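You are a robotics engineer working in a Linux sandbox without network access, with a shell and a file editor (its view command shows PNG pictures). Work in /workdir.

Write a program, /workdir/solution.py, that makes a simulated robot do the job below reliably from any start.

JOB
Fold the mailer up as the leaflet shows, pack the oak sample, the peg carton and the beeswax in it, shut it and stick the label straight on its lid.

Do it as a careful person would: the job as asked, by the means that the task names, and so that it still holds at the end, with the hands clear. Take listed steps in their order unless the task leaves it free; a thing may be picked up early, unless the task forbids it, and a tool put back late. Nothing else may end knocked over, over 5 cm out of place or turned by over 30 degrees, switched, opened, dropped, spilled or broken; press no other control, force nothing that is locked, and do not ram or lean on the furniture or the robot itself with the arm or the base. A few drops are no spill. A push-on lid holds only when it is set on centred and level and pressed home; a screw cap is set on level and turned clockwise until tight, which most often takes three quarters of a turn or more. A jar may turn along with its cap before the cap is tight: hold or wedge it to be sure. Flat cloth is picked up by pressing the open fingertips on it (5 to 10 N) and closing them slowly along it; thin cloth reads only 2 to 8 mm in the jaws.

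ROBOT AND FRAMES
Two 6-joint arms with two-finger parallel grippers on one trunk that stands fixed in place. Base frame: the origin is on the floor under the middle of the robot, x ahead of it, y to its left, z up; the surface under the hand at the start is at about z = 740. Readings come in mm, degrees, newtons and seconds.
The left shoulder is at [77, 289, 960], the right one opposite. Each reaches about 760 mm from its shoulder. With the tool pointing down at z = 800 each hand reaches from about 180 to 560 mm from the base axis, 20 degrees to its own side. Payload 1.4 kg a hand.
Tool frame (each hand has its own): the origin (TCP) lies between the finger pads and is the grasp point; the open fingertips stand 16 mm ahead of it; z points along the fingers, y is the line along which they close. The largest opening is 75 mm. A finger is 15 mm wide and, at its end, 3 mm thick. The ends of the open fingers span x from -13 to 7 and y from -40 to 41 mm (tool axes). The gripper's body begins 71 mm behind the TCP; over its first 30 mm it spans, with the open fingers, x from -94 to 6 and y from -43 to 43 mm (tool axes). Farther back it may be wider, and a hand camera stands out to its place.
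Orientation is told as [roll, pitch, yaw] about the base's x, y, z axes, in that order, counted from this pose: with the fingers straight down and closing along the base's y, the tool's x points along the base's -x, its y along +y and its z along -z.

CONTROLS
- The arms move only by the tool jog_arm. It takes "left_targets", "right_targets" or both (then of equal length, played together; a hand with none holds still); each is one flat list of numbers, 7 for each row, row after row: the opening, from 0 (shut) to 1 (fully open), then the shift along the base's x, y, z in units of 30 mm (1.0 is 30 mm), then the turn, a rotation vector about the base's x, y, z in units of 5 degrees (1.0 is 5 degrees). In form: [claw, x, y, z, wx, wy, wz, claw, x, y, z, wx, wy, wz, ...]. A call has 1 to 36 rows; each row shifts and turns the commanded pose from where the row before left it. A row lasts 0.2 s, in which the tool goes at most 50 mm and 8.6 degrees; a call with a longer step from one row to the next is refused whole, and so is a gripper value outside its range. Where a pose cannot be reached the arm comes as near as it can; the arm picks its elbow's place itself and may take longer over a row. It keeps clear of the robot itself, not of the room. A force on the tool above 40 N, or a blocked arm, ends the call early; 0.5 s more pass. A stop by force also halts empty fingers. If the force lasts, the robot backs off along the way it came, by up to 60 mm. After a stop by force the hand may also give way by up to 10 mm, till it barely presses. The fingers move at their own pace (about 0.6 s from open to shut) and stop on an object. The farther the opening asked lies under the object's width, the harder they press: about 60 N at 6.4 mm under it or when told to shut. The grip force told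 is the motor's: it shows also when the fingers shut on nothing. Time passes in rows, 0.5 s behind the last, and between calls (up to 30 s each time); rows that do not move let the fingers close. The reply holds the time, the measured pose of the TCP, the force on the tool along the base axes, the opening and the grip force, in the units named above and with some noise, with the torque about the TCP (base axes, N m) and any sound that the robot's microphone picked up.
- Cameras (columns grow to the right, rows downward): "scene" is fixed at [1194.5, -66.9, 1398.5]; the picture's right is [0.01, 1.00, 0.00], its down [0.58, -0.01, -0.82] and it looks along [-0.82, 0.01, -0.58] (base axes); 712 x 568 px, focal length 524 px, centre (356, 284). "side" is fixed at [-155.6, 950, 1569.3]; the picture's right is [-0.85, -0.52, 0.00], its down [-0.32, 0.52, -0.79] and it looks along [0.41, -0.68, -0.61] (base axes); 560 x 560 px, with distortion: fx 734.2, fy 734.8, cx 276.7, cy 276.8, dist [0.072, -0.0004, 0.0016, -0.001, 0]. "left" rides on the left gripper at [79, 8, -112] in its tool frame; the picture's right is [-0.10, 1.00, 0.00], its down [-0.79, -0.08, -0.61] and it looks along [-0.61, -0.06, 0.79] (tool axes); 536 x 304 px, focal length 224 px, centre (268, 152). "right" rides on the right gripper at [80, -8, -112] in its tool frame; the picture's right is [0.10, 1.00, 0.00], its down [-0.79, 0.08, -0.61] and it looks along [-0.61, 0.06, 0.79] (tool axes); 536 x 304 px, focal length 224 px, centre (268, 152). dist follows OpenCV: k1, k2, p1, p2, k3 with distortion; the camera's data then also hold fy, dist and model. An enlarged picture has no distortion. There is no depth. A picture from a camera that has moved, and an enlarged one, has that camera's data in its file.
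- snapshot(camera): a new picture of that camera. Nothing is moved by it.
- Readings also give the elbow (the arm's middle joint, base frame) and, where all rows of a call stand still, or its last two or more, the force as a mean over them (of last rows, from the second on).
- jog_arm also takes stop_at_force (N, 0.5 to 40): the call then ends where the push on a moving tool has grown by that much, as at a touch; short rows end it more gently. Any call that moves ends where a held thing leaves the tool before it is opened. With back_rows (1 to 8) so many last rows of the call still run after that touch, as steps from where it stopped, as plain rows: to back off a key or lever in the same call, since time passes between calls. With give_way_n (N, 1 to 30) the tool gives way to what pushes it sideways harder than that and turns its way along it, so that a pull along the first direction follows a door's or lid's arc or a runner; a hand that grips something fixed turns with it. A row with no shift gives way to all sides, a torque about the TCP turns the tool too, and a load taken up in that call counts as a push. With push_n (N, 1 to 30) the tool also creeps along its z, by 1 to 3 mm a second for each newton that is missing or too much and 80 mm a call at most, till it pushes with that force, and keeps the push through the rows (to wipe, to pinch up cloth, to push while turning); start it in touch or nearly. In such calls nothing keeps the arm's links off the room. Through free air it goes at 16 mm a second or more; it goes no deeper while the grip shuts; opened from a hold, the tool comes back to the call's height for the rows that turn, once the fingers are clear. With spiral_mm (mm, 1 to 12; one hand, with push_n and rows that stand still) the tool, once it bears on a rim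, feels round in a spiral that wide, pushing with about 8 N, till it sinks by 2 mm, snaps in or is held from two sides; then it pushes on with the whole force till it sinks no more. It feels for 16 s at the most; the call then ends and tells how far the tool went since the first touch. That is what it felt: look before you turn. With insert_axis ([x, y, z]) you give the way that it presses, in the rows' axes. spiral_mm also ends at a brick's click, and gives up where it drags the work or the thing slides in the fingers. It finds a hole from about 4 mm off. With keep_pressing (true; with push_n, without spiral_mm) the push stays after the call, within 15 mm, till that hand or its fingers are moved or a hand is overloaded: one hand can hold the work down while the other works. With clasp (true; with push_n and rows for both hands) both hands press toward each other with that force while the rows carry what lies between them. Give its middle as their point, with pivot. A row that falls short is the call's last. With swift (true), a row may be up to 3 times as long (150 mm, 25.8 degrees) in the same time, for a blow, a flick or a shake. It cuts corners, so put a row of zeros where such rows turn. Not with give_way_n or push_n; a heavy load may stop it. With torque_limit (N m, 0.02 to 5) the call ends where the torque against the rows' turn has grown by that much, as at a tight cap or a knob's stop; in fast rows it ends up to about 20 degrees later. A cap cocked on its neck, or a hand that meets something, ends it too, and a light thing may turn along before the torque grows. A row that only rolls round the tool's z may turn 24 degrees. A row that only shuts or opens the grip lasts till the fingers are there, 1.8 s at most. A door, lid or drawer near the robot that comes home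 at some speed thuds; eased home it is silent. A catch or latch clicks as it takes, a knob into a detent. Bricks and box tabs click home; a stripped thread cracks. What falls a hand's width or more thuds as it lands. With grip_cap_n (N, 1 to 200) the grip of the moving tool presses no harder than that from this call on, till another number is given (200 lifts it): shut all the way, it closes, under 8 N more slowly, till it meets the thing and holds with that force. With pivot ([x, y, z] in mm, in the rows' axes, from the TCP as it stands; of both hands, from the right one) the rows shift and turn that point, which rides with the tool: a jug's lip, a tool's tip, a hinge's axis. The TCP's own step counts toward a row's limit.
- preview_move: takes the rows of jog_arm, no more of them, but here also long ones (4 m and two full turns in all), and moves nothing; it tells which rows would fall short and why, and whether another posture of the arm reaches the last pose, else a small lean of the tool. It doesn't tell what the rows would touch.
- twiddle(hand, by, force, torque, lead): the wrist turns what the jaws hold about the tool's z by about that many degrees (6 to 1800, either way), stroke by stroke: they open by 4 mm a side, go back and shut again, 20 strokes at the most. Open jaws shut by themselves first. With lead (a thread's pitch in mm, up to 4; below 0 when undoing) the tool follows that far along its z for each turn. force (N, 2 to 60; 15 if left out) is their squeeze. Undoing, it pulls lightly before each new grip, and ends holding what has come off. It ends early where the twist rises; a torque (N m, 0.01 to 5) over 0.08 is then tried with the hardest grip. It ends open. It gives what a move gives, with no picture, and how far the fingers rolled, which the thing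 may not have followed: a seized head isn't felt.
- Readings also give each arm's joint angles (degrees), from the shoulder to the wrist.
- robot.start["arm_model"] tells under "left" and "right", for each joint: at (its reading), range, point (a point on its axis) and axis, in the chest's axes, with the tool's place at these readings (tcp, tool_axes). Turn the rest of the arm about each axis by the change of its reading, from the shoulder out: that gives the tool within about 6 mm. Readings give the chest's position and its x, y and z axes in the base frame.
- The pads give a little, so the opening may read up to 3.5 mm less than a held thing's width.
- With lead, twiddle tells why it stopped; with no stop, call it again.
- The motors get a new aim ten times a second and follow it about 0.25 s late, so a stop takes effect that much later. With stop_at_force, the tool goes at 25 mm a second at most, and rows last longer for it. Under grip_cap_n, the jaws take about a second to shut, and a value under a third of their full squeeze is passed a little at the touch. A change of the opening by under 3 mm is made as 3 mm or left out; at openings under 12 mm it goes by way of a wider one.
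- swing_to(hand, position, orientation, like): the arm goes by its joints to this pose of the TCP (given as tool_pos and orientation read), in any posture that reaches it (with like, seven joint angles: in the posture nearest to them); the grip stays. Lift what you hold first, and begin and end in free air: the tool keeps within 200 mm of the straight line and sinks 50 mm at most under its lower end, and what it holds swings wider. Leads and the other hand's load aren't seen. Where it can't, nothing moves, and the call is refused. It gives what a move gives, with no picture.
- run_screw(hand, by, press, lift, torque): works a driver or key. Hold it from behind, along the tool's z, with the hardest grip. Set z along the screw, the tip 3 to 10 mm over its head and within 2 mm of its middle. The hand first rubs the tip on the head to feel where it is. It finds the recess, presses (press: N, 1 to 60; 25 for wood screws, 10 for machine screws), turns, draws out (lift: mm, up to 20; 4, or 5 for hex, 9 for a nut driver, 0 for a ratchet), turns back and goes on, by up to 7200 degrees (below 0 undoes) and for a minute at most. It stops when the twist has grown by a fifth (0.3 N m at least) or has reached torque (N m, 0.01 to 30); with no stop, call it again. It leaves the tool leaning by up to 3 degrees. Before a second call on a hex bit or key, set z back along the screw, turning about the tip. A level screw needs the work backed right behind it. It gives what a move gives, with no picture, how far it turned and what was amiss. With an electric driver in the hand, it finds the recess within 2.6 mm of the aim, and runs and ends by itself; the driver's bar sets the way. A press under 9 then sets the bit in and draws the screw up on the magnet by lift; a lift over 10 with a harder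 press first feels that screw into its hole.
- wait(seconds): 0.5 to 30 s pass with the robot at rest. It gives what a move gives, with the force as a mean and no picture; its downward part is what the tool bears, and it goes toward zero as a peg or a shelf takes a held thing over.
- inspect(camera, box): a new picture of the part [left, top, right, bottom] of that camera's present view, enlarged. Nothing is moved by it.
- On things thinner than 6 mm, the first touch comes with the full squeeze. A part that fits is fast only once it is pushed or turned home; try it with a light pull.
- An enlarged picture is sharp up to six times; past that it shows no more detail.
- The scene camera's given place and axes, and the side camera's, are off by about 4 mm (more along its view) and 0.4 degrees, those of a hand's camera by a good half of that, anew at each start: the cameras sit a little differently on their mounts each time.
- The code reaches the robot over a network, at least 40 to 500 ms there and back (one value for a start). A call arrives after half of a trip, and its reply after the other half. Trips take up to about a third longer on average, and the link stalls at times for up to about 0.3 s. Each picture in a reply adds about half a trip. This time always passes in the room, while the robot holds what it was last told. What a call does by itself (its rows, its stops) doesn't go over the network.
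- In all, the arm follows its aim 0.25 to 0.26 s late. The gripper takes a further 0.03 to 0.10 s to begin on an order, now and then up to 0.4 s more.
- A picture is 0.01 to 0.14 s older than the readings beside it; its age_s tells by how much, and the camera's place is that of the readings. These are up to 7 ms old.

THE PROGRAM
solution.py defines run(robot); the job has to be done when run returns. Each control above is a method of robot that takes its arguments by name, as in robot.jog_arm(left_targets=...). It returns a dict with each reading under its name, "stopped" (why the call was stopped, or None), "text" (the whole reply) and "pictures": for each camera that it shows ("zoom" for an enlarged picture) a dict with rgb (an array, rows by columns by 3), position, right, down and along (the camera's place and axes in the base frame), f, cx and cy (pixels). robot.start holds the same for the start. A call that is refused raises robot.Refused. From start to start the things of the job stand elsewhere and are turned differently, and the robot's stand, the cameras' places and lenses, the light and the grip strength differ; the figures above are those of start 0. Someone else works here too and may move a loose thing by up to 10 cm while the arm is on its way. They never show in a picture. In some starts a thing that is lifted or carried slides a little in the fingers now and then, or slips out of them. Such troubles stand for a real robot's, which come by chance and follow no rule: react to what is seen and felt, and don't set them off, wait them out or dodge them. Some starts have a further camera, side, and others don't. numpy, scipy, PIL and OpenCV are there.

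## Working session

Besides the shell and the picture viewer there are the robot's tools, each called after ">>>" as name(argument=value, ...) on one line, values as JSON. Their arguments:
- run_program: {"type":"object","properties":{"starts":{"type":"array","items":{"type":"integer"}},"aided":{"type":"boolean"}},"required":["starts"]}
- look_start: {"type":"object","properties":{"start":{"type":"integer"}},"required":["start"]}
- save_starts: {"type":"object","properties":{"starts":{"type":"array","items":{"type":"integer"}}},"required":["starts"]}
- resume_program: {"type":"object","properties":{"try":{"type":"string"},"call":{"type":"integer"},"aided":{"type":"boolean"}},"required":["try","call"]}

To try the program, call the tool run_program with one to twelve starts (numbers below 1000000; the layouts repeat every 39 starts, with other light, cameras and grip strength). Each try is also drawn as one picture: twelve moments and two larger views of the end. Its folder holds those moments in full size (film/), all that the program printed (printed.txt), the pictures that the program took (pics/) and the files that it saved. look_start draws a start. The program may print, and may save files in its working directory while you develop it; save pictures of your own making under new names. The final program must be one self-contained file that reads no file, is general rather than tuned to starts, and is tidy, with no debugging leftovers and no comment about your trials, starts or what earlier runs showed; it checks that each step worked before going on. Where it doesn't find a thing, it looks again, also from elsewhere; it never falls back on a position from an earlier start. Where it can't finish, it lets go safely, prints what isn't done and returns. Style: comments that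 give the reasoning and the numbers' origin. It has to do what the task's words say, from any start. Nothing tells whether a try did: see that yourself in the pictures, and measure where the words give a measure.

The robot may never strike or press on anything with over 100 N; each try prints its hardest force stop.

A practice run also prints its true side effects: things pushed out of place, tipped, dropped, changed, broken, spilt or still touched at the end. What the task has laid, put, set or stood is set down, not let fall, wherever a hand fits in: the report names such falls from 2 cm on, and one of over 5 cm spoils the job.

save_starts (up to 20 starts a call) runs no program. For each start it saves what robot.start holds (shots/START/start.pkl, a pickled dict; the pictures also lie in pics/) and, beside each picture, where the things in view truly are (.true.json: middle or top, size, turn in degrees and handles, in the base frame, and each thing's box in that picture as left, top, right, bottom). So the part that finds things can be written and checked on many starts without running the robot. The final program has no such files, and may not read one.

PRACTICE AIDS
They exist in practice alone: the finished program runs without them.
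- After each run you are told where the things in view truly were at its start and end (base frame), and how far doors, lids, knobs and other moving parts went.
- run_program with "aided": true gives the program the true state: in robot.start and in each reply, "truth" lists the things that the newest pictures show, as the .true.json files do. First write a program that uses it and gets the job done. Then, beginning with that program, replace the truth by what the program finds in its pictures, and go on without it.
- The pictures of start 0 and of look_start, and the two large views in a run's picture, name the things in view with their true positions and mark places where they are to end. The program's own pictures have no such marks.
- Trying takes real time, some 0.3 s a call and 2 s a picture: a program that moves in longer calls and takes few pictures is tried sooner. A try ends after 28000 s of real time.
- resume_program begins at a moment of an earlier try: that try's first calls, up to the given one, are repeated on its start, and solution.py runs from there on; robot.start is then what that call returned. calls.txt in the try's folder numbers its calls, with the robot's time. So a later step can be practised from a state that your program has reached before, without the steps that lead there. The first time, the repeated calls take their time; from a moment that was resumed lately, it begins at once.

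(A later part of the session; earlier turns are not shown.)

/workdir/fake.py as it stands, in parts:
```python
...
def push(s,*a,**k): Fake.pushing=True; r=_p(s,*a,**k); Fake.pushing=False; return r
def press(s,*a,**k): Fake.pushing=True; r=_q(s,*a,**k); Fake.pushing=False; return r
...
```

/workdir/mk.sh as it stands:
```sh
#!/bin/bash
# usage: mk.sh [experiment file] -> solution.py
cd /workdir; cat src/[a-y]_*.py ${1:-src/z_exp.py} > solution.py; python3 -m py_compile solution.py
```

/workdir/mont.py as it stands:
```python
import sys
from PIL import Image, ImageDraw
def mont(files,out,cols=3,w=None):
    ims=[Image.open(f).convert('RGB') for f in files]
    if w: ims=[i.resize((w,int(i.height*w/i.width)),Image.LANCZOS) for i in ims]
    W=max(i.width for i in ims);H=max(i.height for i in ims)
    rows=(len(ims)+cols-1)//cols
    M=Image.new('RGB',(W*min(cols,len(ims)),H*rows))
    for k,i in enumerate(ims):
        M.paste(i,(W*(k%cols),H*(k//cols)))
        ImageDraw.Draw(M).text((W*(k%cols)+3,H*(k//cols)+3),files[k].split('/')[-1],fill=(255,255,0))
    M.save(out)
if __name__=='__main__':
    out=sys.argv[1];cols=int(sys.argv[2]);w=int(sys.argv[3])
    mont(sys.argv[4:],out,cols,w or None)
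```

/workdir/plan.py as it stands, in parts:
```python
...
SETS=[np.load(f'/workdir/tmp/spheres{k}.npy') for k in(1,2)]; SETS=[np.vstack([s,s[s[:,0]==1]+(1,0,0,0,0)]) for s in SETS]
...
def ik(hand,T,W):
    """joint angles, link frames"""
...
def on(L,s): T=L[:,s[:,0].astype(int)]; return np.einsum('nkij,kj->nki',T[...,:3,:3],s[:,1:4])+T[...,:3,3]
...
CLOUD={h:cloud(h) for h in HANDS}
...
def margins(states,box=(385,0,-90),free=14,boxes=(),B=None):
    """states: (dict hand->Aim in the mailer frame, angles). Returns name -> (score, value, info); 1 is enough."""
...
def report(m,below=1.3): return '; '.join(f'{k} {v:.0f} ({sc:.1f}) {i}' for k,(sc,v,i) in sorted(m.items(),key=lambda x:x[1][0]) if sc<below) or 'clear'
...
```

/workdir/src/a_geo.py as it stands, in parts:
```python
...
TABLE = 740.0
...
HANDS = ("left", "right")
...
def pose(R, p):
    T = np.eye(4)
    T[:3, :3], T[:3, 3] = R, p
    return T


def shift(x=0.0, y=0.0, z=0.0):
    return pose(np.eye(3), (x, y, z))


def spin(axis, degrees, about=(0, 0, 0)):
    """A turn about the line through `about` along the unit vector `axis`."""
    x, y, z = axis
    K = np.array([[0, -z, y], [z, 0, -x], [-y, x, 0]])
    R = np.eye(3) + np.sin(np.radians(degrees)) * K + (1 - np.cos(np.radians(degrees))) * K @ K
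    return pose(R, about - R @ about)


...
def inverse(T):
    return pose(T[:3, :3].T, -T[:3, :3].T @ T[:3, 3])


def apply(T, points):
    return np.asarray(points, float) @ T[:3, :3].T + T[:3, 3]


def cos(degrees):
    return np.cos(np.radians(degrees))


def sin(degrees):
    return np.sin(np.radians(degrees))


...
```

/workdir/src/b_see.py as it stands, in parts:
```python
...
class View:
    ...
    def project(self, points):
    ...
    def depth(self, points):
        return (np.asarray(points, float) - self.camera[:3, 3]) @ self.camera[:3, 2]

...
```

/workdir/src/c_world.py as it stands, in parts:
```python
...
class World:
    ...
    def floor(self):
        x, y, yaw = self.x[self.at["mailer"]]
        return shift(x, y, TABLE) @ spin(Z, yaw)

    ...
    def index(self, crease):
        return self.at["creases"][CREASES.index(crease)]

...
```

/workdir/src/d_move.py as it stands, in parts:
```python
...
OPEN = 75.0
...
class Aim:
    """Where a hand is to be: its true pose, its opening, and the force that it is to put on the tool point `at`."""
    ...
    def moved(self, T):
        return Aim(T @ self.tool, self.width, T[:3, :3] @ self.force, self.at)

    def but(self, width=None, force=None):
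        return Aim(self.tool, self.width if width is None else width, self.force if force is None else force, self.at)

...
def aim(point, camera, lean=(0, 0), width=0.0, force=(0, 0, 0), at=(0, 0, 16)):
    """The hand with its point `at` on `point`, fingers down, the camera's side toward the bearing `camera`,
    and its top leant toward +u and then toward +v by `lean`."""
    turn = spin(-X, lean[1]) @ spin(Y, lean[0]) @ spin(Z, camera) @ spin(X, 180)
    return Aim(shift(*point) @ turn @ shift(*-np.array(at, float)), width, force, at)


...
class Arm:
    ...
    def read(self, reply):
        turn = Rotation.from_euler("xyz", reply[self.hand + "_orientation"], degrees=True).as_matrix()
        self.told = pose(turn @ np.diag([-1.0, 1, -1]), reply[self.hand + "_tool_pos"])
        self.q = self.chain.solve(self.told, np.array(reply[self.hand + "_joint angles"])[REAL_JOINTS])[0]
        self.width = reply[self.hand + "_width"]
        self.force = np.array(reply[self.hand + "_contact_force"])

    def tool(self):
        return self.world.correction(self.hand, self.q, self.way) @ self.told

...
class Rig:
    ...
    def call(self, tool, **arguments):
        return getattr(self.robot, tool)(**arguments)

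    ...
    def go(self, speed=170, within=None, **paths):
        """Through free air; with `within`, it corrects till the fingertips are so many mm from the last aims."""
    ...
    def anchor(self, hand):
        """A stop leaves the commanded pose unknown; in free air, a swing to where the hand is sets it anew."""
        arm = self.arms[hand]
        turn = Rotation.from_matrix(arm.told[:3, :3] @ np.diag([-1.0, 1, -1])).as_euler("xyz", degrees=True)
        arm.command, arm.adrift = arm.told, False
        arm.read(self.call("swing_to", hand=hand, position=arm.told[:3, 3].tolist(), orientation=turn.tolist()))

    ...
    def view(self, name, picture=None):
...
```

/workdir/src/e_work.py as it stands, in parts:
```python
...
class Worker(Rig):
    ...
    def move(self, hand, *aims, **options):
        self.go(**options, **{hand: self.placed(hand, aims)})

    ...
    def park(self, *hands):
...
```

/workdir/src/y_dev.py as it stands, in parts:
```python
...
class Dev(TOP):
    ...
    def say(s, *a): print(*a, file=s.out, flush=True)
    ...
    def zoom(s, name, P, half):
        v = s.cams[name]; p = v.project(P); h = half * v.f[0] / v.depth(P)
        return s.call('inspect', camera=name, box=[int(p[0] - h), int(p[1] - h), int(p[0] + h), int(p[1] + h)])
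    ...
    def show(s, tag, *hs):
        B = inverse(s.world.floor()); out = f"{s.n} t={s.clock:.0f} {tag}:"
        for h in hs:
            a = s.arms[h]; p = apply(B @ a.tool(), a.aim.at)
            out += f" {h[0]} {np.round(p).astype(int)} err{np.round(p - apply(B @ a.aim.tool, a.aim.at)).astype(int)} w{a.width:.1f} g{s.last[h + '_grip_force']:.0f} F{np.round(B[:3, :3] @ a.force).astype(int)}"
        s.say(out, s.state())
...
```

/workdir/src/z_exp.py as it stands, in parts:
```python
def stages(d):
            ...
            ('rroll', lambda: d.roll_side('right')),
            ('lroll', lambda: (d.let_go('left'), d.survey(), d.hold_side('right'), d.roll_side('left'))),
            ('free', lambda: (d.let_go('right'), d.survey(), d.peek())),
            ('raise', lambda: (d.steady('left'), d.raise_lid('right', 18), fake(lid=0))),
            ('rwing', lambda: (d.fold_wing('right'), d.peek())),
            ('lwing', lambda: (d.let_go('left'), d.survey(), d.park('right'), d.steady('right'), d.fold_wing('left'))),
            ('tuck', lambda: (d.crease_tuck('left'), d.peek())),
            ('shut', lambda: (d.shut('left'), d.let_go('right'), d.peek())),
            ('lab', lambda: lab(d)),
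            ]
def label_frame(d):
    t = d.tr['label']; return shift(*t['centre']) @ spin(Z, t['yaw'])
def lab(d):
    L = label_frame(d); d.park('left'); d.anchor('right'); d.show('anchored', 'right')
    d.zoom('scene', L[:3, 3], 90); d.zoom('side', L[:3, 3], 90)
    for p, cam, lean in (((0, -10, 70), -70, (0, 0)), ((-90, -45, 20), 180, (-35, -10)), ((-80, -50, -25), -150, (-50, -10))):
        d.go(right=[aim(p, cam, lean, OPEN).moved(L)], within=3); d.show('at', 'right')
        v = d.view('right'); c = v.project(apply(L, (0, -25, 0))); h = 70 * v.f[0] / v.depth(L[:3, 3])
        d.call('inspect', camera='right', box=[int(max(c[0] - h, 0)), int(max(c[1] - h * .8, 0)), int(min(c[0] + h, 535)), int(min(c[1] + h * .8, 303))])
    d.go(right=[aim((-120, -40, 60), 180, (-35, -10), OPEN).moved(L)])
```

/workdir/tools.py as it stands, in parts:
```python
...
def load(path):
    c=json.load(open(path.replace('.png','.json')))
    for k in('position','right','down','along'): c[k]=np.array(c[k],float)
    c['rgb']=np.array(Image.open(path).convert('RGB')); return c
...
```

View /workdir/tmp/m.png

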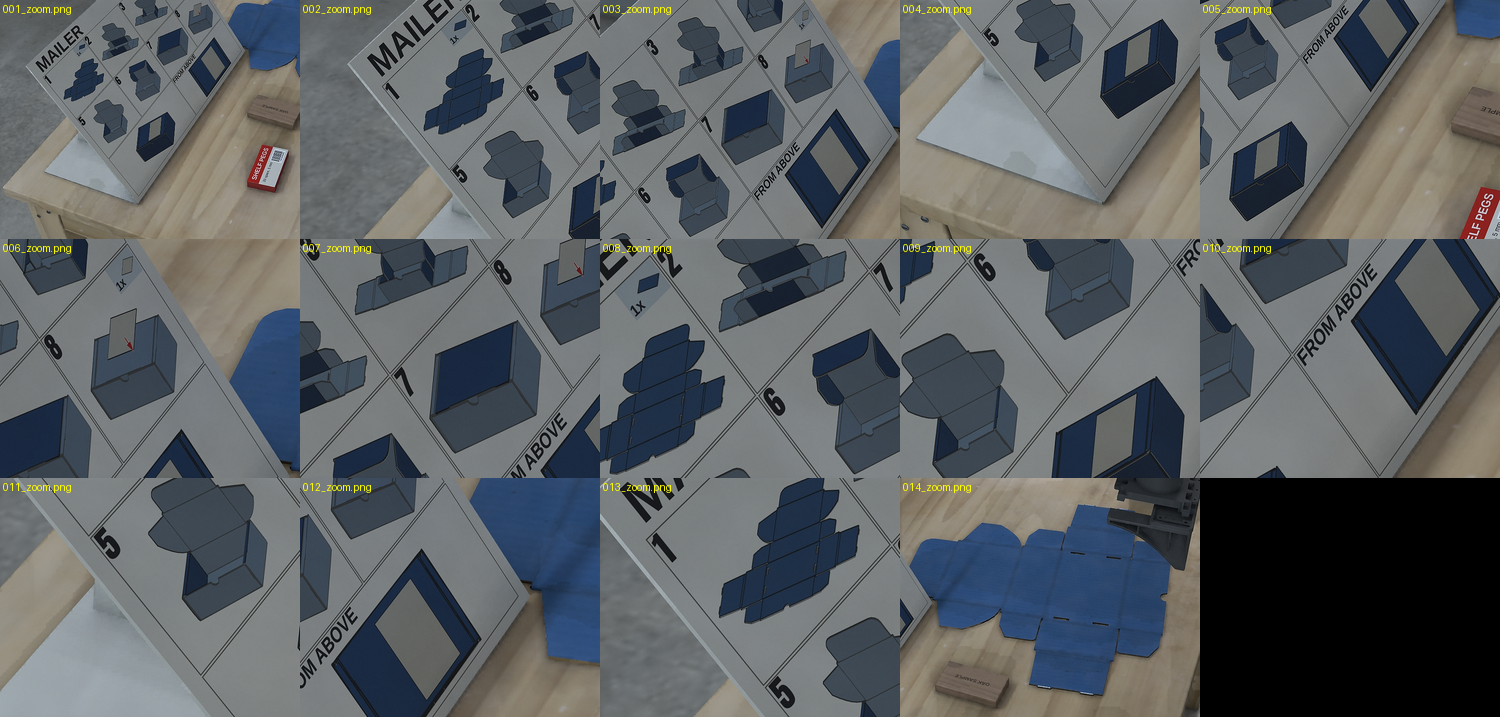

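```bash
cd /workdir; cat t17.py; cat tools.py; cat > t23.py <<'E'
from plan import *
import plan
def jaws(al,be,side,w,x0=0,ro=0):
    f=np.array([sin(be)*cos(al),cos(be)*cos(al),-sin(al)]); c=np.array([sin(be)*sin(al),cos(be)*sin(al),cos(al)])*side
    R=np.c_[np.cross(c,f),c,f]; T=shift(x0,-32,1)@spin(f,ro)@pose(R,(0,0,0))@shift(0,0,-16)
    return Aim(T,w)
import json
for i in range(39):
    t=json.load(open(f'shots/{i}/pics/000_scene.true.json'))['things']; l=[x for x in t if x['name']=='label'][0]
    L=shift(*l['centre'])@spin(Z,l['yaw']); out=[]
    for al in (20,30,45,60):
      best=None
      for be in (0,-15,15,-30,30,-45,45):
        for side in (1,-1):
            a=jaws(al,be,side,40); st=[({'right':s.moved(L)},{}) for s in (a,a.moved(shift(*-30*a.tool[:3,2])))]
            m=margins(st,B=np.eye(4)); m={k:v for k,v in m.items() if 'card' not in k and 'table' not in k}; sc=min(v[0] for v in m.values())
            if sc>0.9 and best is None: best=f'{al}:b{be}s{side}'
      out.append(best or f'{al}:-')
    print(i,l['centre'][:2],l['yaw'],out)
E
python3 t23.py
```

```text
from tools import *
for i in range(39):
    t=truth(i); l=t.get('label'); f=t.get('label feeder'); m=t['mailer']
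    g=lambda k:'(%4.0f %4.0f %4.0f)'%(*t[k]['centre'][:2],t[k]['yaw']) if k in t else '-'
    print(i,g('mailer'),'L',g('label'),'F',g('label feeder'),g('oak sample'),g('peg carton'),g('beeswax'),[k for k in t if 'mailer' not in k and k not in('label','label feeder','oak sample','peg carton','beeswax')], 'side' in start(i)['pictures'])
import numpy as np, json, cv2, glob, pickle
from PIL import Image
def load(path):
    c=json.load(open(path.replace('.png','.json')))
    for k in('position','right','down','along'): c[k]=np.array(c[k],float)
    c['rgb']=np.array(Image.open(path).convert('RGB')); return c
def proj(c,P):
    d=np.asarray(P,float)-c['position']; z=d@c['along']
    return np.stack([c['cx']+c['f']*(d@c['right'])/z, c['cy']+c['f']*(d@c['down'])/z],-1)
def truth(i):
    d={}
    for f in glob.glob(f'/workdir/shots/{i}/pics/*.true.json'):
        for t in json.load(open(f))['things']: d[t['name']]=t
    return d
def start(i): return pickle.load(open(f'/workdir/shots/{i}/start.pkl','rb'))
0 [443.0, -487.0] -50.0 ['20:b0s1', '30:b0s1', '45:b0s1', '60:b0s1']
1 [360.0, -294.0] -118.0 ['20:b45s-1', '30:b30s-1', '45:b15s-1', '60:b0s-1']
2 [471.0, -411.0] -67.0 ['20:b0s1', '30:b0s1', '45:b0s1', '60:b0s1']
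3 [242.0, -312.0] -65.0 ['20:-', '30:-', '45:-', '60:-']
4 [318.0, -481.0] -75.0 ['20:-', '30:b-30s1', '45:b0s1', '60:b0s1']
5 [397.0, -247.0] -119.0 ['20:b15s-1', '30:b15s-1', '45:b0s-1', '60:b0s-1']
6 [486.0, -346.0] -91.0 ['20:b-15s1', '30:b0s1', '45:b0s1', '60:b0s1']
7 [393.0, -336.0] -83.0 ['20:b-45s1', '30:b-45s1', '45:b-15s1', '60:b0s1']
8 [351.0, -332.0] -105.0 ['20:-', '30:-', '45:b30s-1', '60:b0s-1']
9 [500.0, -325.0] -85.0 ['20:b-15s1', '30:b0s1', '45:b0s1', '60:b0s1']
10 [481.0, -500.0] -68.0 ['20:b0s1', '30:b0s1', '45:b0s1', '60:b0s1']
11 [419.0, -313.0] -119.0 ['20:b15s-1', '30:b15s-1', '45:b0s-1', '60:b0s-1']
12 [379.0, -460.0] -84.0 ['20:b-30s1', '30:b-15s1', '45:b0s1', '60:b0s1']
13 [386.0, -508.0] -81.0 ['20:b0s1', '30:b0s1', '45:b0s1', '60:b0s1']
14 [488.0, -312.0] -98.0 ['20:b15s-1', '30:b0s1', '45:b0s1', '60:b0s1']
15 [460.0, -405.0] -112.0 ['20:b15s-1', '30:b0s-1', '45:b0s1', '60:b0s1']
16 [284.0, -401.0] -88.0 ['20:-', '30:-', '45:b-45s1', '60:b-45s1']
17 [576.0, -281.0] -121.0 ['20:b0s-1', '30:b0s-1', '45:b0s-1', '60:b0s-1']
18 [515.0, -392.0] -53.0 ['20:b0s1', '30:b0s1', '45:b0s1', '60:b0s1']
19 [553.0, -295.0] -82.0 ['20:b0s1', '30:b0s1', '45:b0s1', '60:b0s1']
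20 [487.0, -371.0] -86.0 ['20:b-15s1', '30:b0s1', '45:b0s1', '60:b0s1']
21 [429.0, -370.0] -117.0 ['20:b15s-1', '30:b0s-1', '45:b0s1', '60:b0s1']
22 [598.0, -356.0] -127.0 ['20:b0s1', '30:b0s-1', '45:b0s-1', '60:b0s-1']
23 [328.0, -346.0] -69.0 ['20:-', '30:-', '45:b-30s1', '60:b-15s1']
24 [421.0, -391.0] -76.0 ['20:b-15s1', '30:b-15s1', '45:b0s1', '60:b0s1']
25 [263.0, -355.0] -83.0 ['20:-', '30:-', '45:-', '60:-']
26 [474.0, -247.0] -81.0 ['20:b-30s1', '30:b0s1', '45:b0s1', '60:b0s1']
27 [378.0, -246.0] -99.0 ['20:-', '30:b45s-1', '45:b30s-1', '60:b0s1']
28 [475.0, -380.0] -98.0 ['20:b-30s1', '30:b0s1', '45:b0s1', '60:b0s1']
29 [257.0, -419.0] -114.0 ['20:-', '30:-', '45:-', '60:b45s-1']
30 [418.0, -251.0] -119.0 ['20:b15s-1', '30:b15s-1', '45:b0s-1', '60:b0s-1']
31 [270.0, -305.0] -92.0 ['20:-', '30:-', '45:-', '60:-']
32 [359.0, -343.0] -80.0 ['20:-', '30:b-45s1', '45:b-30s1', '60:b0s1']
33 [466.0, -242.0] -79.0 ['20:b-30s1', '30:b0s1', '45:b0s1', '60:b0s1']
34 [344.0, -378.0] -82.0 ['20:-', '30:-', '45:b-45s1', '60:b-15s1']
35 [555.0, -363.0] -58.0 ['20:b0s1', '30:b0s1', '45:b0s1', '60:b0s1']
36 [294.0, -345.0] -94.0 ['20:-', '30:-', '45:-', '60:b-45s1']
37 [269.0, -366.0] -113.0 ['20:-', '30:-', '45:-', '60:b45s-1']
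38 [490.0, -469.0] -96.0 ['20:b-15s1', '30:b0s1', '45:b0s1', '60:b0s1']
```

```bash
cd /workdir; cat > t23.py <<'E'
from plan import *
import plan, sys
def jaws(al,ga,side,w,x0=0):
    d=np.array([0,cos(al),-sin(al)]); f=cos(ga)*d+sin(ga)*X; c=np.array([0,sin(al),cos(al)])*side
    R=np.c_[np.cross(c,f),c,f]; T=shift(x0,-33,2)@pose(R,(0,0,0))@shift(0,0,-16)
    return Aim(T,w)
import json
if __name__=='__main__':
  for i in (3,25,31,16,29,36,37,8,23,34,32,4,27,1):
    t=json.load(open(f'shots/{i}/pics/000_scene.true.json'))['things']; l=[x for x in t if x['name']=='label'][0]
    L=shift(*l['centre'])@spin(Z,l['yaw']); out=[]
    for h in HANDS:
     for al in (0,15,30,45,60,75):
      best=None
      for ga in (0,-15,15,-30,30,-45,45,-60,60,-75,75,-90,90):
        for side in (1,-1):
            if best: break
            a=jaws(al,ga,side,40,-25*sin(ga)); st=[({h:s.moved(L)},{}) for s in (a,a.moved(shift(*-25*a.tool[:3,2])))]
            m=margins(st,B=np.eye(4)); m={k:v for k,v in m.items() if 'card' not in k and 'table' not in k}; sc=min(v[0] for v in m.values())
            if sc>0.75 and best is None: best=f'{h[0]}{al}:g{ga}s{side}'
      if best: out.append(best)
    print(i,l['centre'][:2],l['yaw'],' '.join(out))
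E
python3 t23.py
```

```text
3 [242.0, -312.0] -65.0 r75:g-45s1
25 [263.0, -355.0] -83.0 
31 [270.0, -305.0] -92.0 
16 [284.0, -401.0] -88.0 l75:g75s1 r30:g-45s1 r45:g-45s1 r60:g-30s1 r75:g0s1
29 [257.0, -419.0] -114.0 l0:g90s1 l60:g90s1 l75:g60s1 r45:g60s-1 r60:g60s-1 r75:g30s-1
36 [294.0, -345.0] -94.0 l75:g45s1 r45:g-60s1 r60:g-60s1 r75:g0s1
37 [269.0, -366.0] -113.0 l0:g90s1 l15:g90s1 l30:g90s1 l45:g90s1 l60:g75s1 l75:g45s1 r45:g45s-1 r60:g45s-1 r75:g15s-1
8 [351.0, -332.0] -105.0 l0:g60s-1 l15:g60s-1 l30:g45s-1 l45:g45s1 l60:g30s1 l75:g45s1 r30:g45s-1 r45:g30s-1 r60:g0s-1 r75:g0s1
23 [328.0, -346.0] -69.0 r30:g-30s1 r45:g-30s1 r60:g0s1 r75:g0s1
34 [344.0, -378.0] -82.0 l0:g90s-1 l15:g90s-1 l60:g60s1 l75:g60s1 r30:g-30s1 r45:g-30s1 r60:g-15s1 r75:g0s1
32 [359.0, -343.0] -80.0 l0:g90s-1 l15:g90s-1 l60:g45s1 l75:g45s1 r30:g-45s1 r45:g-30s1 r60:g0s1 r75:g0s1
4 [318.0, -481.0] -75.0 r15:g-15s1 r30:g-15s1 r45:g0s1 r60:g0s1 r75:g0s1
27 [378.0, -246.0] -99.0 l0:g75s-1 l15:g45s-1 l30:g45s-1 l45:g15s1 l60:g15s1 l75:g30s1 r15:g45s-1 r30:g45s-1 r45:g15s-1 r60:g0s1 r75:g0s1
1 [360.0, -294.0] -118.0 l0:g45s-1 l15:g45s-1 l30:g15s-1 l45:g15s1 l60:g15s1 l75:g45s1 r30:g30s-1 r45:g15s-1 r60:g0s-1 r75:g0s-1
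```

```bash
cd /workdir; cat > t24.py <<'E'
from t23 import *
for i in (3,25,31):
    t=json.load(open(f'shots/{i}/pics/000_scene.true.json'))['things']; l=[x for x in t if x['name']=='label'][0]
    L=shift(*l['centre'])@spin(Z,l['yaw'])
    for h in HANDS:
     for al in (0,30,45,60,70):
      res=[]
      for ga in range(-90,91,10):
        for side in (1,-1):
          for sk in (-20,0,20):
            a=jaws(al,ga,side,30,-25*sin(ga)); a=a.moved(spin(Z,sk,apply(a.tool,(0,0,16)))); st=[({h:s.moved(L)},{}) for s in (a,)]
            m=margins(st,B=np.eye(4)); m={k:v for k,v in m.items() if 'card' not in k and 'table' not in k}; sc=min(v[0] for v in m.values())
            res.append((sc,ga,side,sk,report(m,2)))
      b=max(res); 
      if b[0]>-0.5: print(i,h,al,'%.2f'%b[0],b[1:])
E
python3 t24.py
```

```text
3 left 0 -0.19 (90, -1, -20, 'l bar -5 (-0.2) #0 palm; l joint 9 (1.2) #0 j4=-79')
3 left 30 -0.25 (90, -1, -20, 'l joint -2 (-0.3) #0 j6=120; l bar -5 (-0.2) #0 palm')
3 left 45 -0.26 (40, 1, -20, 'l bar -7 (-0.3) #0 w4')
3 left 60 -0.19 (40, 1, 0, 'l bar -5 (-0.2) #0 palm; l joint 2 (0.2) #0 j3=24')
3 left 70 -0.12 (40, 1, -20, 'l bar -3 (-0.1) #0 finger')
3 right 0 -0.11 (-40, -1, 20, 'r bar -3 (-0.1) #0 finger; r joint 0 (0.0) #0 j4=88')
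3 right 30 0.81 (-40, 1, 20, 'r bar 23 (0.8) #0 palm; r joint 10 (1.3) #0 j4=78')
3 right 45 1.10 (-40, 1, 20, 'r bar 31 (1.1) #0 finger')
3 right 60 1.19 (-50, 1, 20, 'r bar 33 (1.2) #0 finger; r joint 12 (1.5) #0 j4=76')
3 right 70 1.22 (-50, 1, 20, 'r bar 34 (1.2) #0 finger; r joint 13 (1.6) #0 j4=75')
25 left 0 -0.09 (90, -1, -20, 'l bar -2 (-0.1) #0 palm')
25 left 30 0.11 (80, -1, -20, 'l bar 3 (0.1) #0 palm; l joint 1 (0.2) #0 j6=117')
25 left 45 -0.08 (90, 1, -20, 'l bar -2 (-0.1) #0 finger')
25 left 60 0.23 (90, 1, -20, 'l bar 7 (0.2) #0 finger')
25 left 70 0.63 (80, 1, -20, 'l bar 18 (0.6) #0 finger')
25 right 0 -0.11 (-60, -1, 0, 'r bar -3 (-0.1) #0 finger; r joint 0 (0.0) #0 j4=88')
25 right 30 0.74 (-40, 1, 20, 'r bar 21 (0.7) #0 palm; r joint 13 (1.6) #0 j4=75')
25 right 45 1.12 (-50, 1, 20, 'r joint 9 (1.1) #0 j4=79; r bar 38 (1.4) #0 finger')
25 right 60 1.49 (-50, 1, 20, 'r bar 42 (1.5) #0 finger; r joint 12 (1.5) #0 j4=76')
25 right 70 1.56 (-50, 1, 20, 'r joint 12 (1.6) #0 j4=76; r bar 44 (1.6) #0 finger')
31 left 0 1.16 (90, -1, -20, 'l bar 32 (1.2) #0 palm')
31 left 30 0.55 (70, -1, -20, 'l bar 15 (0.6) #0 palm; l joint 6 (0.8) #0 j6=112')
31 left 45 0.77 (90, 1, -20, 'l bar 22 (0.8) #0 finger; l joint 13 (1.6) #0 j4=-75')
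31 left 60 1.18 (90, 1, -20, 'l bar 33 (1.2) #0 finger; l joint 15 (1.8) #0 j4=-73')
31 left 70 1.52 (90, 1, -20, 'l bar 42 (1.5) #0 finger')
31 right 0 -0.11 (-60, -1, 20, 'r bar -3 (-0.1) #0 palm; r joint 5 (0.6) #0 j4=83')
31 right 30 0.33 (-40, 1, 20, 'r bar 9 (0.3) #0 palm')
31 right 45 1.33 (60, -1, -20, 'r bar 37 (1.3) #0 palm; r joint 13 (1.6) #0 j4=75')
31 right 60 1.61 (60, -1, -20, 'r bar 45 (1.6) #0 finger; r joint 15 (1.8) #0 j4=73')
31 right 70 1.75 (60, -1, -20, 'r bar 49 (1.8) #0 finger; r joint 15 (1.8) #0 j4=73')
```

```bash
cd /workdir; python3 - <<'E'
s=open('src/z_exp.py').read()
i=s.index('def lab(d):')
s=s[:i]+'''def jaws(al, ga, sk, side, w):
    f = cos(ga) * np.array([0, cos(al), -sin(al)]) + sin(ga) * X; c = np.array([0, sin(al), cos(al)]) * side
    return Aim(shift(-22 * sin(ga), -35, 2) @ spin(Z, sk) @ pose(np.c_[np.cross(c, f), c, f], (0, 0, 0)) @ shift(0, 0, -16), w)
def handzoom(d, hand, P, half):
    v = d.view(hand); c = v.project(P); h = half * v.f[0] / v.depth(P)
    d.call('inspect', camera=hand, box=[int(max(c[0] - h, 0)), int(max(c[1] - h * .8, 0)), int(min(c[0] + h, 535)), int(min(c[1] + h * .8, 303))])
def lshow(d, tag):
    d.show(tag, 'right'); d.say('    ', {k: v for k, v in d.tr['label'].items() if k not in ('box', 'name')}, 'label' in d.fresh)
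def lab(d):
    L = label_frame(d); d.park('left'); d.anchor('right'); d.show('anchored', 'right')
    def views(P, half=90):
        d.zoom('scene', P, half); d.zoom('side', P, half); handzoom(d, 'right', P, half)
    G = jaws(45, 45, -10, -1, 40); back = G.moved(shift(*-30 * G.tool[:3, 2]))
    d.go(right=[back.moved(L @ shift(z=50)), back.moved(L)], within=2); views(L[:3, 3]); lshow(d, 'before')
    d.go(right=[G.moved(L)], within=1.5, speed=60); views(apply(L, (0, -30, 0)), 60); lshow(d, 'around')
    d.push(50, 5, right=[G.but(0).moved(L)]); views(apply(L, (0, -30, 0)), 60); lshow(d, 'pinched')
    for s in (30, 85, 130):
        d.push(50, 1, right=[G.but(0).moved(L @ shift(0, s * (1 - cos(45)), s * sin(45)))]); views(apply(L, (0, 0, s * .4))); lshow(d, f'peeled {s}')
'''
open('src/z_exp.py','w').write(s)
E
./mk.sh; FROM=shut V=37 python3 fake.py 37; cat sl.sh
```

```text
start 37 cpu 0.5 33 t=19 peeled 130: r [ 360 -1
#!/bin/bash
./lg.sh $1 ${2:-200} | grep -v '^ look' | sed -E 's/M=[^ ]* //; s/ (lfe|rfe|lbe|rbe)=(9[0-5]|8[89])//g'
```

>>> resume_program(try="050_start37", call=508, aided=true)

```text
start 37: the program ran to its end; ended at 798 s after 35 calls; force stops 0; side effects: care label is still touched; picture: runs/051_start37/film.png
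truly, at the start (base frame, mm): mailer middle [343.0, -45.0, 741.0], turned -116.0 degrees; oak sample middle [519.0, 358.0, 748.0], turned 151.0 degrees; mailer inside top [346.0, -47.0, 743.0], turned -116.0 degrees; peg carton middle [386.0, 349.0, 748.0], turned -138.0 degrees; beeswax middle [224.0, 333.0, 748.0], turned -176.0 degrees; label middle [269.0, -366.0, 815.0], turned -113.0 degrees; mailer front wall middle [258.0, -5.0, 741.0], turned to 0.0 degrees (shut 90.0, open 0.0); mailer left front ear middle [310.0, 99.0, 741.0], turned to -0.0 degrees (shut 90.0, open 0.0); mailer left inner wall middle [430.0, 138.0, 741.0], turned to 0.0 degrees (shut 90.0, open 0.0); mailer right front ear middle [209.0, -110.0, 741.0], turned to -0.0 degrees (shut 90.0, open 0.0); mailer left wall top middle [414.0, 104.0, 741.0], turned to 0.0 degrees (shut 90.0, open 0.0); mailer right outer wall middle [287.0, -161.0, 741.0], turned to -0.0 degrees (shut 90.0, open 0.0); mailer left outer wall middle [398.0, 70.0, 741.0], turned to -0.0 degrees (shut 90.0, open 0.0); mailer right wall top middle [271.0, -195.0, 741.0], turned to 0.0 degrees (shut 90.0, open 0.0); mailer back wall middle [427.0, -86.0, 741.0], turned to -0.0 degrees (shut 90.0, open 0.0); mailer right back ear middle [375.0, -190.0, 741.0], turned to 0.0 degrees (shut 90.0, open 0.0)
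truly, at the end (base frame, mm): mailer middle [392.0, 9.0, 741.0], turned -88.0 degrees; oak sample middle [519.0, 358.0, 748.0], turned 151.0 degrees; peg carton middle [386.0, 349.0, 748.0], turned -138.0 degrees; beeswax middle [224.0, 333.0, 748.0], turned -176.0 degrees; label middle [294.0, -374.0, 877.0], turned -117.0 degrees; mailer left wall top middle [389.0, 99.0, 811.0], turned to 86.5 degrees (shut 90.0, open 0.0); mailer left outer wall middle [389.0, 102.0, 776.0], turned to 89.6 degrees (shut 90.0, open 0.0); label feeder middle [299.0, -379.0, 777.0], turned -113.0 degrees; mailer left lid wing middle [391.0, 89.0, 783.0], turned to 93.5 degrees (shut 90.0, open 0.0); mailer lid middle [392.0, 9.0, 808.0], turned to 91.4 degrees (shut 90.0, open 0.0); mailer tuck flap middle [336.0, 7.0, 775.0], turned to 88.2 degrees (shut 90.0, open 0.0); mailer front wall middle [332.0, 7.0, 776.0], turned to 89.3 degrees (shut 90.0, open 0.0); mailer back wall middle [450.0, 10.0, 776.0], turned to 90.9 degrees (shut 90.0, open 0.0); mailer right lid wing middle [395.0, -72.0, 782.0], turned to 92.7 degrees (shut 90.0, open 0.0); mailer right wall top middle [394.0, -81.0, 810.0], turned to 93.0 degrees (shut 90.0, open 0.0); mailer right front ear middle [361.0, -82.0, 775.0], turned to 89.7 degrees (shut 90.0, open 0.0)
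truly, parts that move: mailer front wall turns from 90 (shut) to 0 (open) degrees: 0 at the start, 0 to 90 on the way, 89.3 at the end; mailer left front ear turns from 90 (shut) to 0 (open) degrees: -0 at the start, -0 to -0 on the way, -0 at the end; mailer left inner wall turns from 90 (shut) to 0 (open) degrees: 0 at the start, 0 to 92.9 on the way, 92.9 at the end; mailer right front ear turns from 90 (shut) to 0 (open) degrees: -0 at the start, -0 to 90.3 on the way, 89.7 at the end; mailer left wall top turns from 90 (shut) to 0 (open) degrees: 0 at the start, 0 to 86.5 on the way, 86.5 at the end; mailer right outer wall turns from 90 (shut) to 0 (open) degrees: -0 at the start, -0 to 90.4 on the way, 89.6 at the end; mailer left outer wall turns from 90 (shut) to 0 (open) degrees: -0 at the start, -0 to 89.6 on the way, 89.6 at the end; mailer right wall top turns from 90 (shut) to 0 (open) degrees: 0 at the start, 0 to 93.8 on the way, 93 at the end
```

```bash
cd /workdir; cut -c1-250 runs/051_start37/log.txt; ls runs/051_start37/pics/*zoom.png | wc -l; python3 mont.py tmp/m.png 6 320 $(ls runs/051_start37/pics/*zoom.png | tail -18)
```

```text
resumed /workdir/ckpt/37_shut_774.2.pkl 774.2
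510 t=777 anchored: r [202 -12  98] err[ 2 -2 -2] w74.2 g0 F[-1  0  0] M=392,9,741,-88,0 lwt=86 rwt=93 row=90 low=90 rfe=90 riw=86 liw=93 rlw=93 llw=94
516 t=782 before: r [ 318 -159   92] err[ 0 -2  0] w40.4 g0 F[-2  0 -2] M=392,9,741,-88,0 lwt=86 low=90 llw=94 li=91 tf=88 fw=89 bw=91 rfe=90 rwt=93 row=90
     {'centre': [269.0, -366.0, 815.0], 'size': [76.0, 100.0, 0.0], 'yaw': -113.0, 'tilt': 0, 'foot_top_z': [814.0, 816.0]} True
522 t=785 around: r [ 344 -156   77] err[0 1 0] w40.4 g0 F[-1  1 -3] M=392,9,741,-88,0 lwt=86 low=90 llw=94 li=91 tf=88 fw=89 bw=91 rfe=90 rwt=93 row=90
     {'centre': [269.0, -366.0, 815.0], 'size': [76.0, 100.0, 0.0], 'yaw': -113.0, 'tilt': 0, 'foot_top_z': [814.0, 816.0]} True
527 t=788 pinched: r [ 346 -153   92] err[ 2  4 15] w0.1 g54 F[-3 -1  4] M=392,9,741,-88,0 lwt=86 low=90 llw=94 li=91 tf=88 fw=89 bw=91 rfe=90 rwt=93 row=90
     {'centre': [273.0, -368.0, 827.0], 'size': [76.0, 100.0, 0.0], 'yaw': -112.0, 'tilt': 0, 'foot_top_z': [815.0, 840.0]} True
532 t=791 peeled 30: r [ 348 -143  101] err[0 6 3] w0.1 g53 F[-1 -2 -3] M=392,9,741,-88,0 lwt=86 low=90 llw=94 li=91 tf=88 fw=89 bw=91 rfe=90 rwt=93 row=90
     {'centre': [281.0, -371.0, 832.0], 'size': [76.0, 100.0, 0.0], 'yaw': -115.0, 'tilt': 13, 'foot_top_z': [815.0, 850.0]} True
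537 t=794 peeled 85: r [ 354 -130  137] err[-1  4  0] w0.1 g52 F[-2  0 -2] M=392,9,741,-88,0 lwt=86 low=90 llw=94 li=91 tf=88 fw=89 bw=91 rfe=90 rwt=93 rlw=93
     {'centre': [287.0, -372.0, 851.0], 'size': [76.0, 100.0, 0.0], 'yaw': -116.0, 'tilt': 43, 'foot_top_z': [815.0, 886.0]} True
542 t=796 peeled 130: r [ 359 -119  169] err[-1  3  1] w0.1 g54 F[-1  1 -3] M=392,9,741,-88,0 lwt=86 low=90 llw=94 li=91 tf=88 fw=89 bw=91 rlw=93 rwt=93 rfe=90
     {'centre': [294.0, -374.0, 877.0], 'size': [76.0, 100.0, 0.0], 'yaw': -117.0, 'tilt': 52, 'foot_top_z': [835.0, 919.0]} True
== lab done at call 543 t=798
18
```

View /workdir/tmp/m.png

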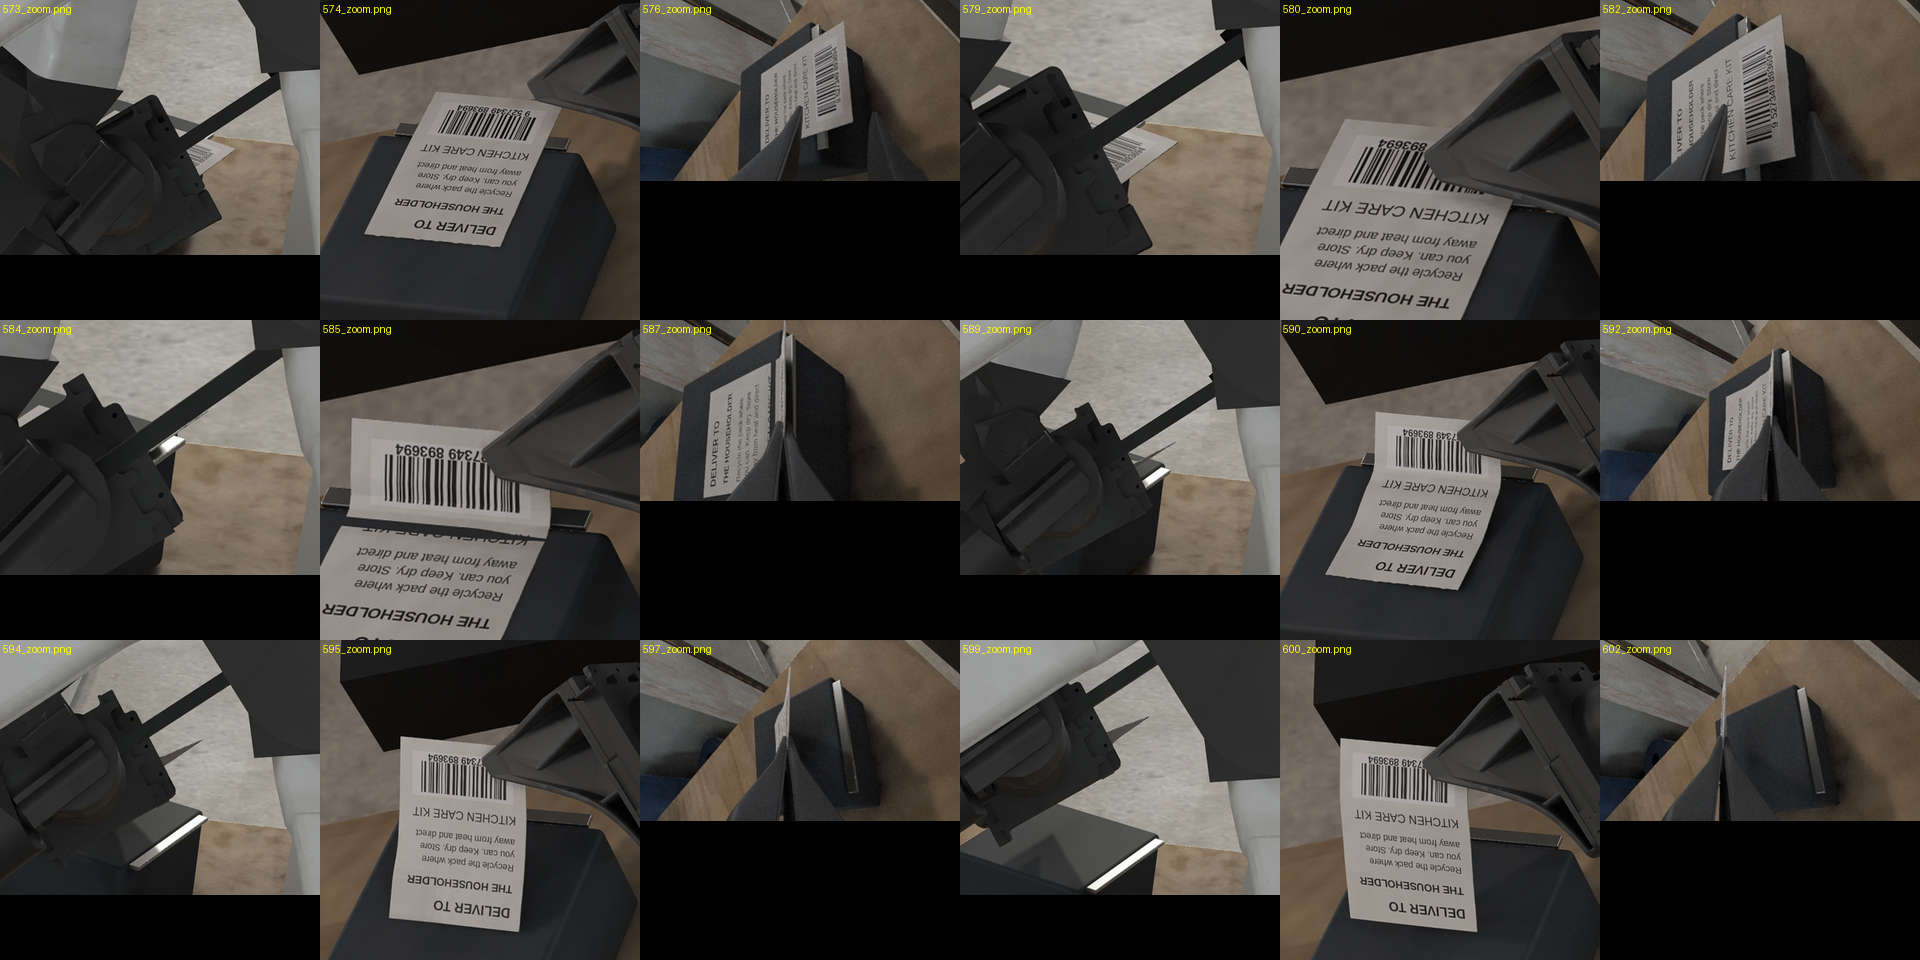

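```bash
cd /workdir; python3 - <<'E'
s=open('src/z_exp.py').read()
s=s.replace("('lab', lambda: lab(d)),","('lab', lambda: lab(d)), ('lay', lambda: lay(d)), ('off', lambda: off(d)),")
s+='''
def laying(s, al=45, w=0):
    return jaws(al, 45, 0, -1, w).moved(shift(20.5, s * (1 - cos(al)), 72 - 2 + s * sin(al)) @ spin(np.array([0, sin(al), cos(al)]), -8.5, (-16, -35, 2)))
def lay(d):
    B = d.world.floor(); P = apply(B, (20, 0, 90))
    def views(half=100):
        d.zoom('scene', P, half); d.zoom('side', P, half); handzoom(d, 'left', P, half)
    d.move('left', aim((150, 40, 170), 0, (25, 0), OPEN))
    d.move('right', laying(85).moved(shift(z=50)), laying(85).moved(shift(z=12)), within=1.5); views(); lshow(d, 'over')
    for s in (80, 50, 14):
        d.press('right', laying(s), speed=40, rest=1); views(); lshow(d, f'laid {s}')
def off(d):
    B = d.world.floor(); P = apply(B, (20, 0, 90))
    def views(half=100):
        d.zoom('scene', P, half); d.zoom('side', P, half); handzoom(d, 'left', P, half)
    G = laying(14, w=14)
    d.press('right', G, rest=3); views(); lshow(d, 'opened')
    d.press('right', G.moved(shift(-25, -25, 5)), speed=40, rest=1); views(); lshow(d, 'away')
'''
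open('src/z_exp.py','w').write(s)
E
./mk.sh; FROM=shut V=37 python3 fake.py 37
```

```text
start 37 cpu 2.0 64 t=32 away: r [-20 -56  87] 
   35 ['right joint -168 j4 [ 58.  69.  27.  88. 140.  14.]', 'gap -34 (-1.0) #10 w4-fore'] < 39 t=24 over
   40 ['right joint -143 j4 [ 61.  76.  27.  84. 141.  11.]', 'gap -25 (-0.7) #0 finger-fore'] < 44 t=25 laid 80
   45 ['right joint -140 j4 [ 61.  78.  27.  84. 141.  11.]', 'gap -17 (-0.5) #0 finger-fore'] < 49 t=27 laid 50
   50 ['right joint -137 j4 [ 62.  80.  27.  84. 140.  13.]', 'gap -3 (-0.1) #0 finger-fore'] < 54 t=29 laid 14
   55 ['right joint -134 j4 [ 63.  82.  27.  84. 140.  14.]', 'gap 12 (0.4) #3 finger-fore'] < 59 t=30 opened
   60 ['right joint -149 j4 [ 66.  81.  27.  84. 137.  17.]', 'gap 19 (0.5) #0 finger-fore'] < 64 t=32 away
```

```bash
cd /workdir; cat > t25.py <<'E'
from plan import *
import json, itertools
def jaws(phi,sk,al,side,s,w):
    p=np.array([-22*sin(phi),-37,0]); f=np.array([sin(phi),cos(phi),0]); c=Z*side
    down=np.array([-sin(sk),cos(sk),0])
    return spin(np.cross(Z,down),al,p+s*down)@pose(np.c_[np.cross(c,f),c,f],p)@shift(0,0,-12)
SP=np.vstack(SETS)
def score(h,T,w,boxes):
    q,L=ik(h,T,np.full(len(T),float(w))); lim=CH[h].limits.copy(); lim[2,0]=30
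    j=np.minimum(q-lim[:,0],lim[:,1]-q).min(1)/8; p=on(L,SP)
    bar=(np.linalg.norm(np.maximum(np.maximum((-60,-430,800)-p,p-(150,430,865)),0),axis=2)-SP[:,4]).min(1)/25
    C=CLOUD[h]; P=on(L,C); out=np.minimum(j,bar)
    need=np.minimum(2.5+np.where(C[:,0]<3,16.3-C[:,3],220)*.08,12)
    out=np.minimum(out,((P[...,2]-TABLE-C[:,4])/15).min(1))
    for B,lo,hi in boxes:
        p=apply(inverse(B),P); out=np.minimum(out,((np.linalg.norm(np.maximum(np.maximum(lo-p,p-hi),0),axis=2)-C[:,4])/need).min(1))
    return out
PHI=range(-90,91,15); SK=(0,-10,10,-20,20); AL=(20,30,40,50,60)
G=np.array(list(itertools.product(PHI,SK,AL,(1,-1))))
if __name__=='__main__':
  T0=np.array([jaws(*g,16,0) for g in G]); T1=np.array([jaws(*g,70,0) for g in G])
  place={}
  for h in HANDS:
    for flip in (0,180):
      sc=9
      for y in (-30,40):
        B=shift(392,y,TABLE)@spin(Z,-90); F=B@shift(20.5,0,72)@spin(Z,flip); bx=[(B,np.array([-95,-61,0]),np.array([95,61,72]))]
        sc=np.minimum(sc,np.minimum(score(h,F@T0,0,bx),score(h,F@T1,0,bx)))
      for side in (1,-1):
        print(h,flip,side,' '.join(f'{p}:'+''.join(str(a//10) for a in AL if sc[(G==(p,0,a,side)).all(1)][0]>.8) for p in PHI))
        for p in PHI: place[h,p,side]=max(place.get((h,p,side),-9),sc[(G[:,0]==p)&(G[:,1]==0)&(G[:,3]==side)].max())
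  for i in range(39):
    t=json.load(open(f'shots/{i}/pics/000_scene.true.json'))['things']; l=[x for x in t if x['name']=='label'][0]
    L=shift(*l['centre'])@spin(Z,l['yaw']); out=[]
    for h in HANDS:
        bx=[(L,np.array([-60,-27,-75]),np.array([60,91,0]))]
        sc=np.minimum(np.minimum(score(h,L@T0,30,bx),score(h,L@T0,0,bx)),score(h,L@T1,0,bx)); sc=np.minimum(sc,[place[h,g[0],g[3]] for g in G])
        cost=np.maximum(1-sc,0)*100+np.abs(G[:,1])+np.abs(G[:,2]-30)*.3+np.abs(G[:,0])*.05; k=cost.argmin()
        out.append(f'{h[0]} {G[k]} {sc[k]:.1f}')
    print(i,l['centre'][:2],l['yaw'],' | '.join(out))
E
python3 t25.py
```

```text
left 0 1 -90: -75: -60: -45: -30: -15:456 0:456 15:56 30:56 45:456 60:456 75:6 90:
left 0 -1 -90: -75: -60: -45: -30: -15: 0: 15: 30: 45: 60: 75: 90:
left 180 1 -90: -75: -60: -45: -30: -15: 0: 15: 30: 45: 60: 75: 90:
left 180 -1 -90: -75:6 -60:56 -45:6 -30: -15: 0: 15: 30: 45: 60: 75: 90:
right 0 1 -90: -75: -60: -45: -30: -15: 0: 15: 30: 45: 60: 75: 90:
right 0 -1 -90: -75:6 -60:456 -45:456 -30:56 -15:56 0:56 15:456 30: 45: 60: 75: 90:
right 180 1 -90: -75: -60: -45: -30: -15: 0: 15: 30: 45:6 60:56 75:6 90:
right 180 -1 -90: -75: -60: -45: -30: -15: 0: 15: 30: 45: 60: 75: 90:
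0 [443.0, -487.0] -50.0 l [ 90 -20  50  -1] -53.3 | r [45  0 30  1] 1.2
1 [360.0, -294.0] -118.0 l [30  0 30  1] 1.3 | r [15  0 40 -1] 1.5
2 [471.0, -411.0] -67.0 l [90  0 60  1] -10.7 | r [45  0 40  1] 1.9
3 [242.0, -312.0] -65.0 l [45  0 60  1] -0.2 | r [-45   0  30   1] 0.3
4 [318.0, -481.0] -75.0 l [90  0 60  1] -13.2 | r [ 60 -20  60   1] 0.7
5 [397.0, -247.0] -119.0 l [15  0 30  1] 1.6 | r [15  0 30 -1] 1.8
6 [486.0, -346.0] -91.0 l [60  0 30  1] 1.9 | r [ 0  0 30 -1] 2.0
7 [393.0, -336.0] -83.0 l [45  0 30  1] 1.0 | r [ 0  0 50 -1] 1.2
8 [351.0, -332.0] -105.0 l [60  0 30  1] 1.3 | r [ 0  0 60 -1] 1.9
9 [500.0, -325.0] -85.0 l [45  0 30  1] 1.1 | r [ 0  0 30 -1] 2.3
10 [481.0, -500.0] -68.0 l [90  0 60  1] -63.8 | r [45  0 30  1] 1.7
11 [419.0, -313.0] -119.0 l [15  0 30  1] 2.2 | r [ 0  0 30 -1] 1.8
12 [379.0, -460.0] -84.0 l [ 90 -20  20   1] -9.4 | r [75  0 50  1] 1.2
13 [386.0, -508.0] -81.0 l [ 90 -10  30   1] -39.4 | r [60  0 50  1] 1.0
14 [488.0, -312.0] -98.0 l [30  0 30  1] 1.6 | r [ 0  0 30 -1] 2.5
15 [460.0, -405.0] -112.0 l [60  0 20  1] 0.4 | r [ 0  0 30 -1] 2.1
16 [284.0, -401.0] -88.0 l [ 75 -10  60   1] 0.9 | r [ 15 -20  60  -1] 0.7
17 [576.0, -281.0] -121.0 l [30  0 30  1] 1.5 | r [ 0  0 30 -1] 2.6
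18 [515.0, -392.0] -53.0 l [ 75 -10  50  -1] -19.6 | r [45  0 30  1] 1.7
19 [553.0, -295.0] -82.0 l [60  0 30  1] 1.9 | r [ 0  0 30 -1] 2.6
20 [487.0, -371.0] -86.0 l [75  0 30  1] 1.2 | r [ 0  0 30 -1] 2.0
21 [429.0, -370.0] -117.0 l [30  0 30  1] 2.0 | r [ 0  0 30 -1] 1.8
22 [598.0, -356.0] -127.0 l [30 20 20  1] -21.2 | r [ 0  0 30 -1] 2.6
23 [328.0, -346.0] -69.0 l [ 75 -10  60   1] 1.0 | r [ 15 -20  60  -1] 0.8
24 [421.0, -391.0] -76.0 l [75  0 30  1] 1.2 | r [15  0 50 -1] 1.3
25 [263.0, -355.0] -83.0 l [ 60 -20  60   1] 0.2 | r [-45   0  30   1] 0.3
26 [474.0, -247.0] -81.0 l [30  0 30  1] 2.0 | r [ 0  0 30 -1] 1.8
27 [378.0, -246.0] -99.0 l [45  0 30  1] 1.1 | r [ 0  0 50 -1] 1.1
28 [475.0, -380.0] -98.0 l [60  0 30  1] 1.4 | r [ 0  0 30 -1] 1.9
29 [257.0, -419.0] -114.0 l [75  0 60  1] 1.1 | r [15  0 60 -1] 0.4
30 [418.0, -251.0] -119.0 l [ 0  0 30  1] 1.5 | r [ 0  0 30 -1] 1.7
31 [270.0, -305.0] -92.0 l [ 75 -20  60   1] 0.8 | r [15  0 60 -1] 0.4
32 [359.0, -343.0] -80.0 l [60  0 50  1] 1.4 | r [ 0  0 60 -1] 1.4
33 [466.0, -242.0] -79.0 l [30  0 30  1] 2.0 | r [ 0  0 30 -1] 1.5
34 [344.0, -378.0] -82.0 l [60  0 50  1] 1.0 | r [15  0 60 -1] 0.9
35 [555.0, -363.0] -58.0 l [90  0 60  1] -15.3 | r [45  0 30  1] 1.9
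36 [294.0, -345.0] -94.0 l [75  0 60  1] 1.2 | r [-15   0  60  -1] 1.0
37 [269.0, -366.0] -113.0 l [60  0 60  1] 1.1 | r [15  0 60 -1] 0.9
38 [490.0, -469.0] -96.0 l [75  0 20  1] -40.7 | r [ 0  0 30 -1] 2.4
```

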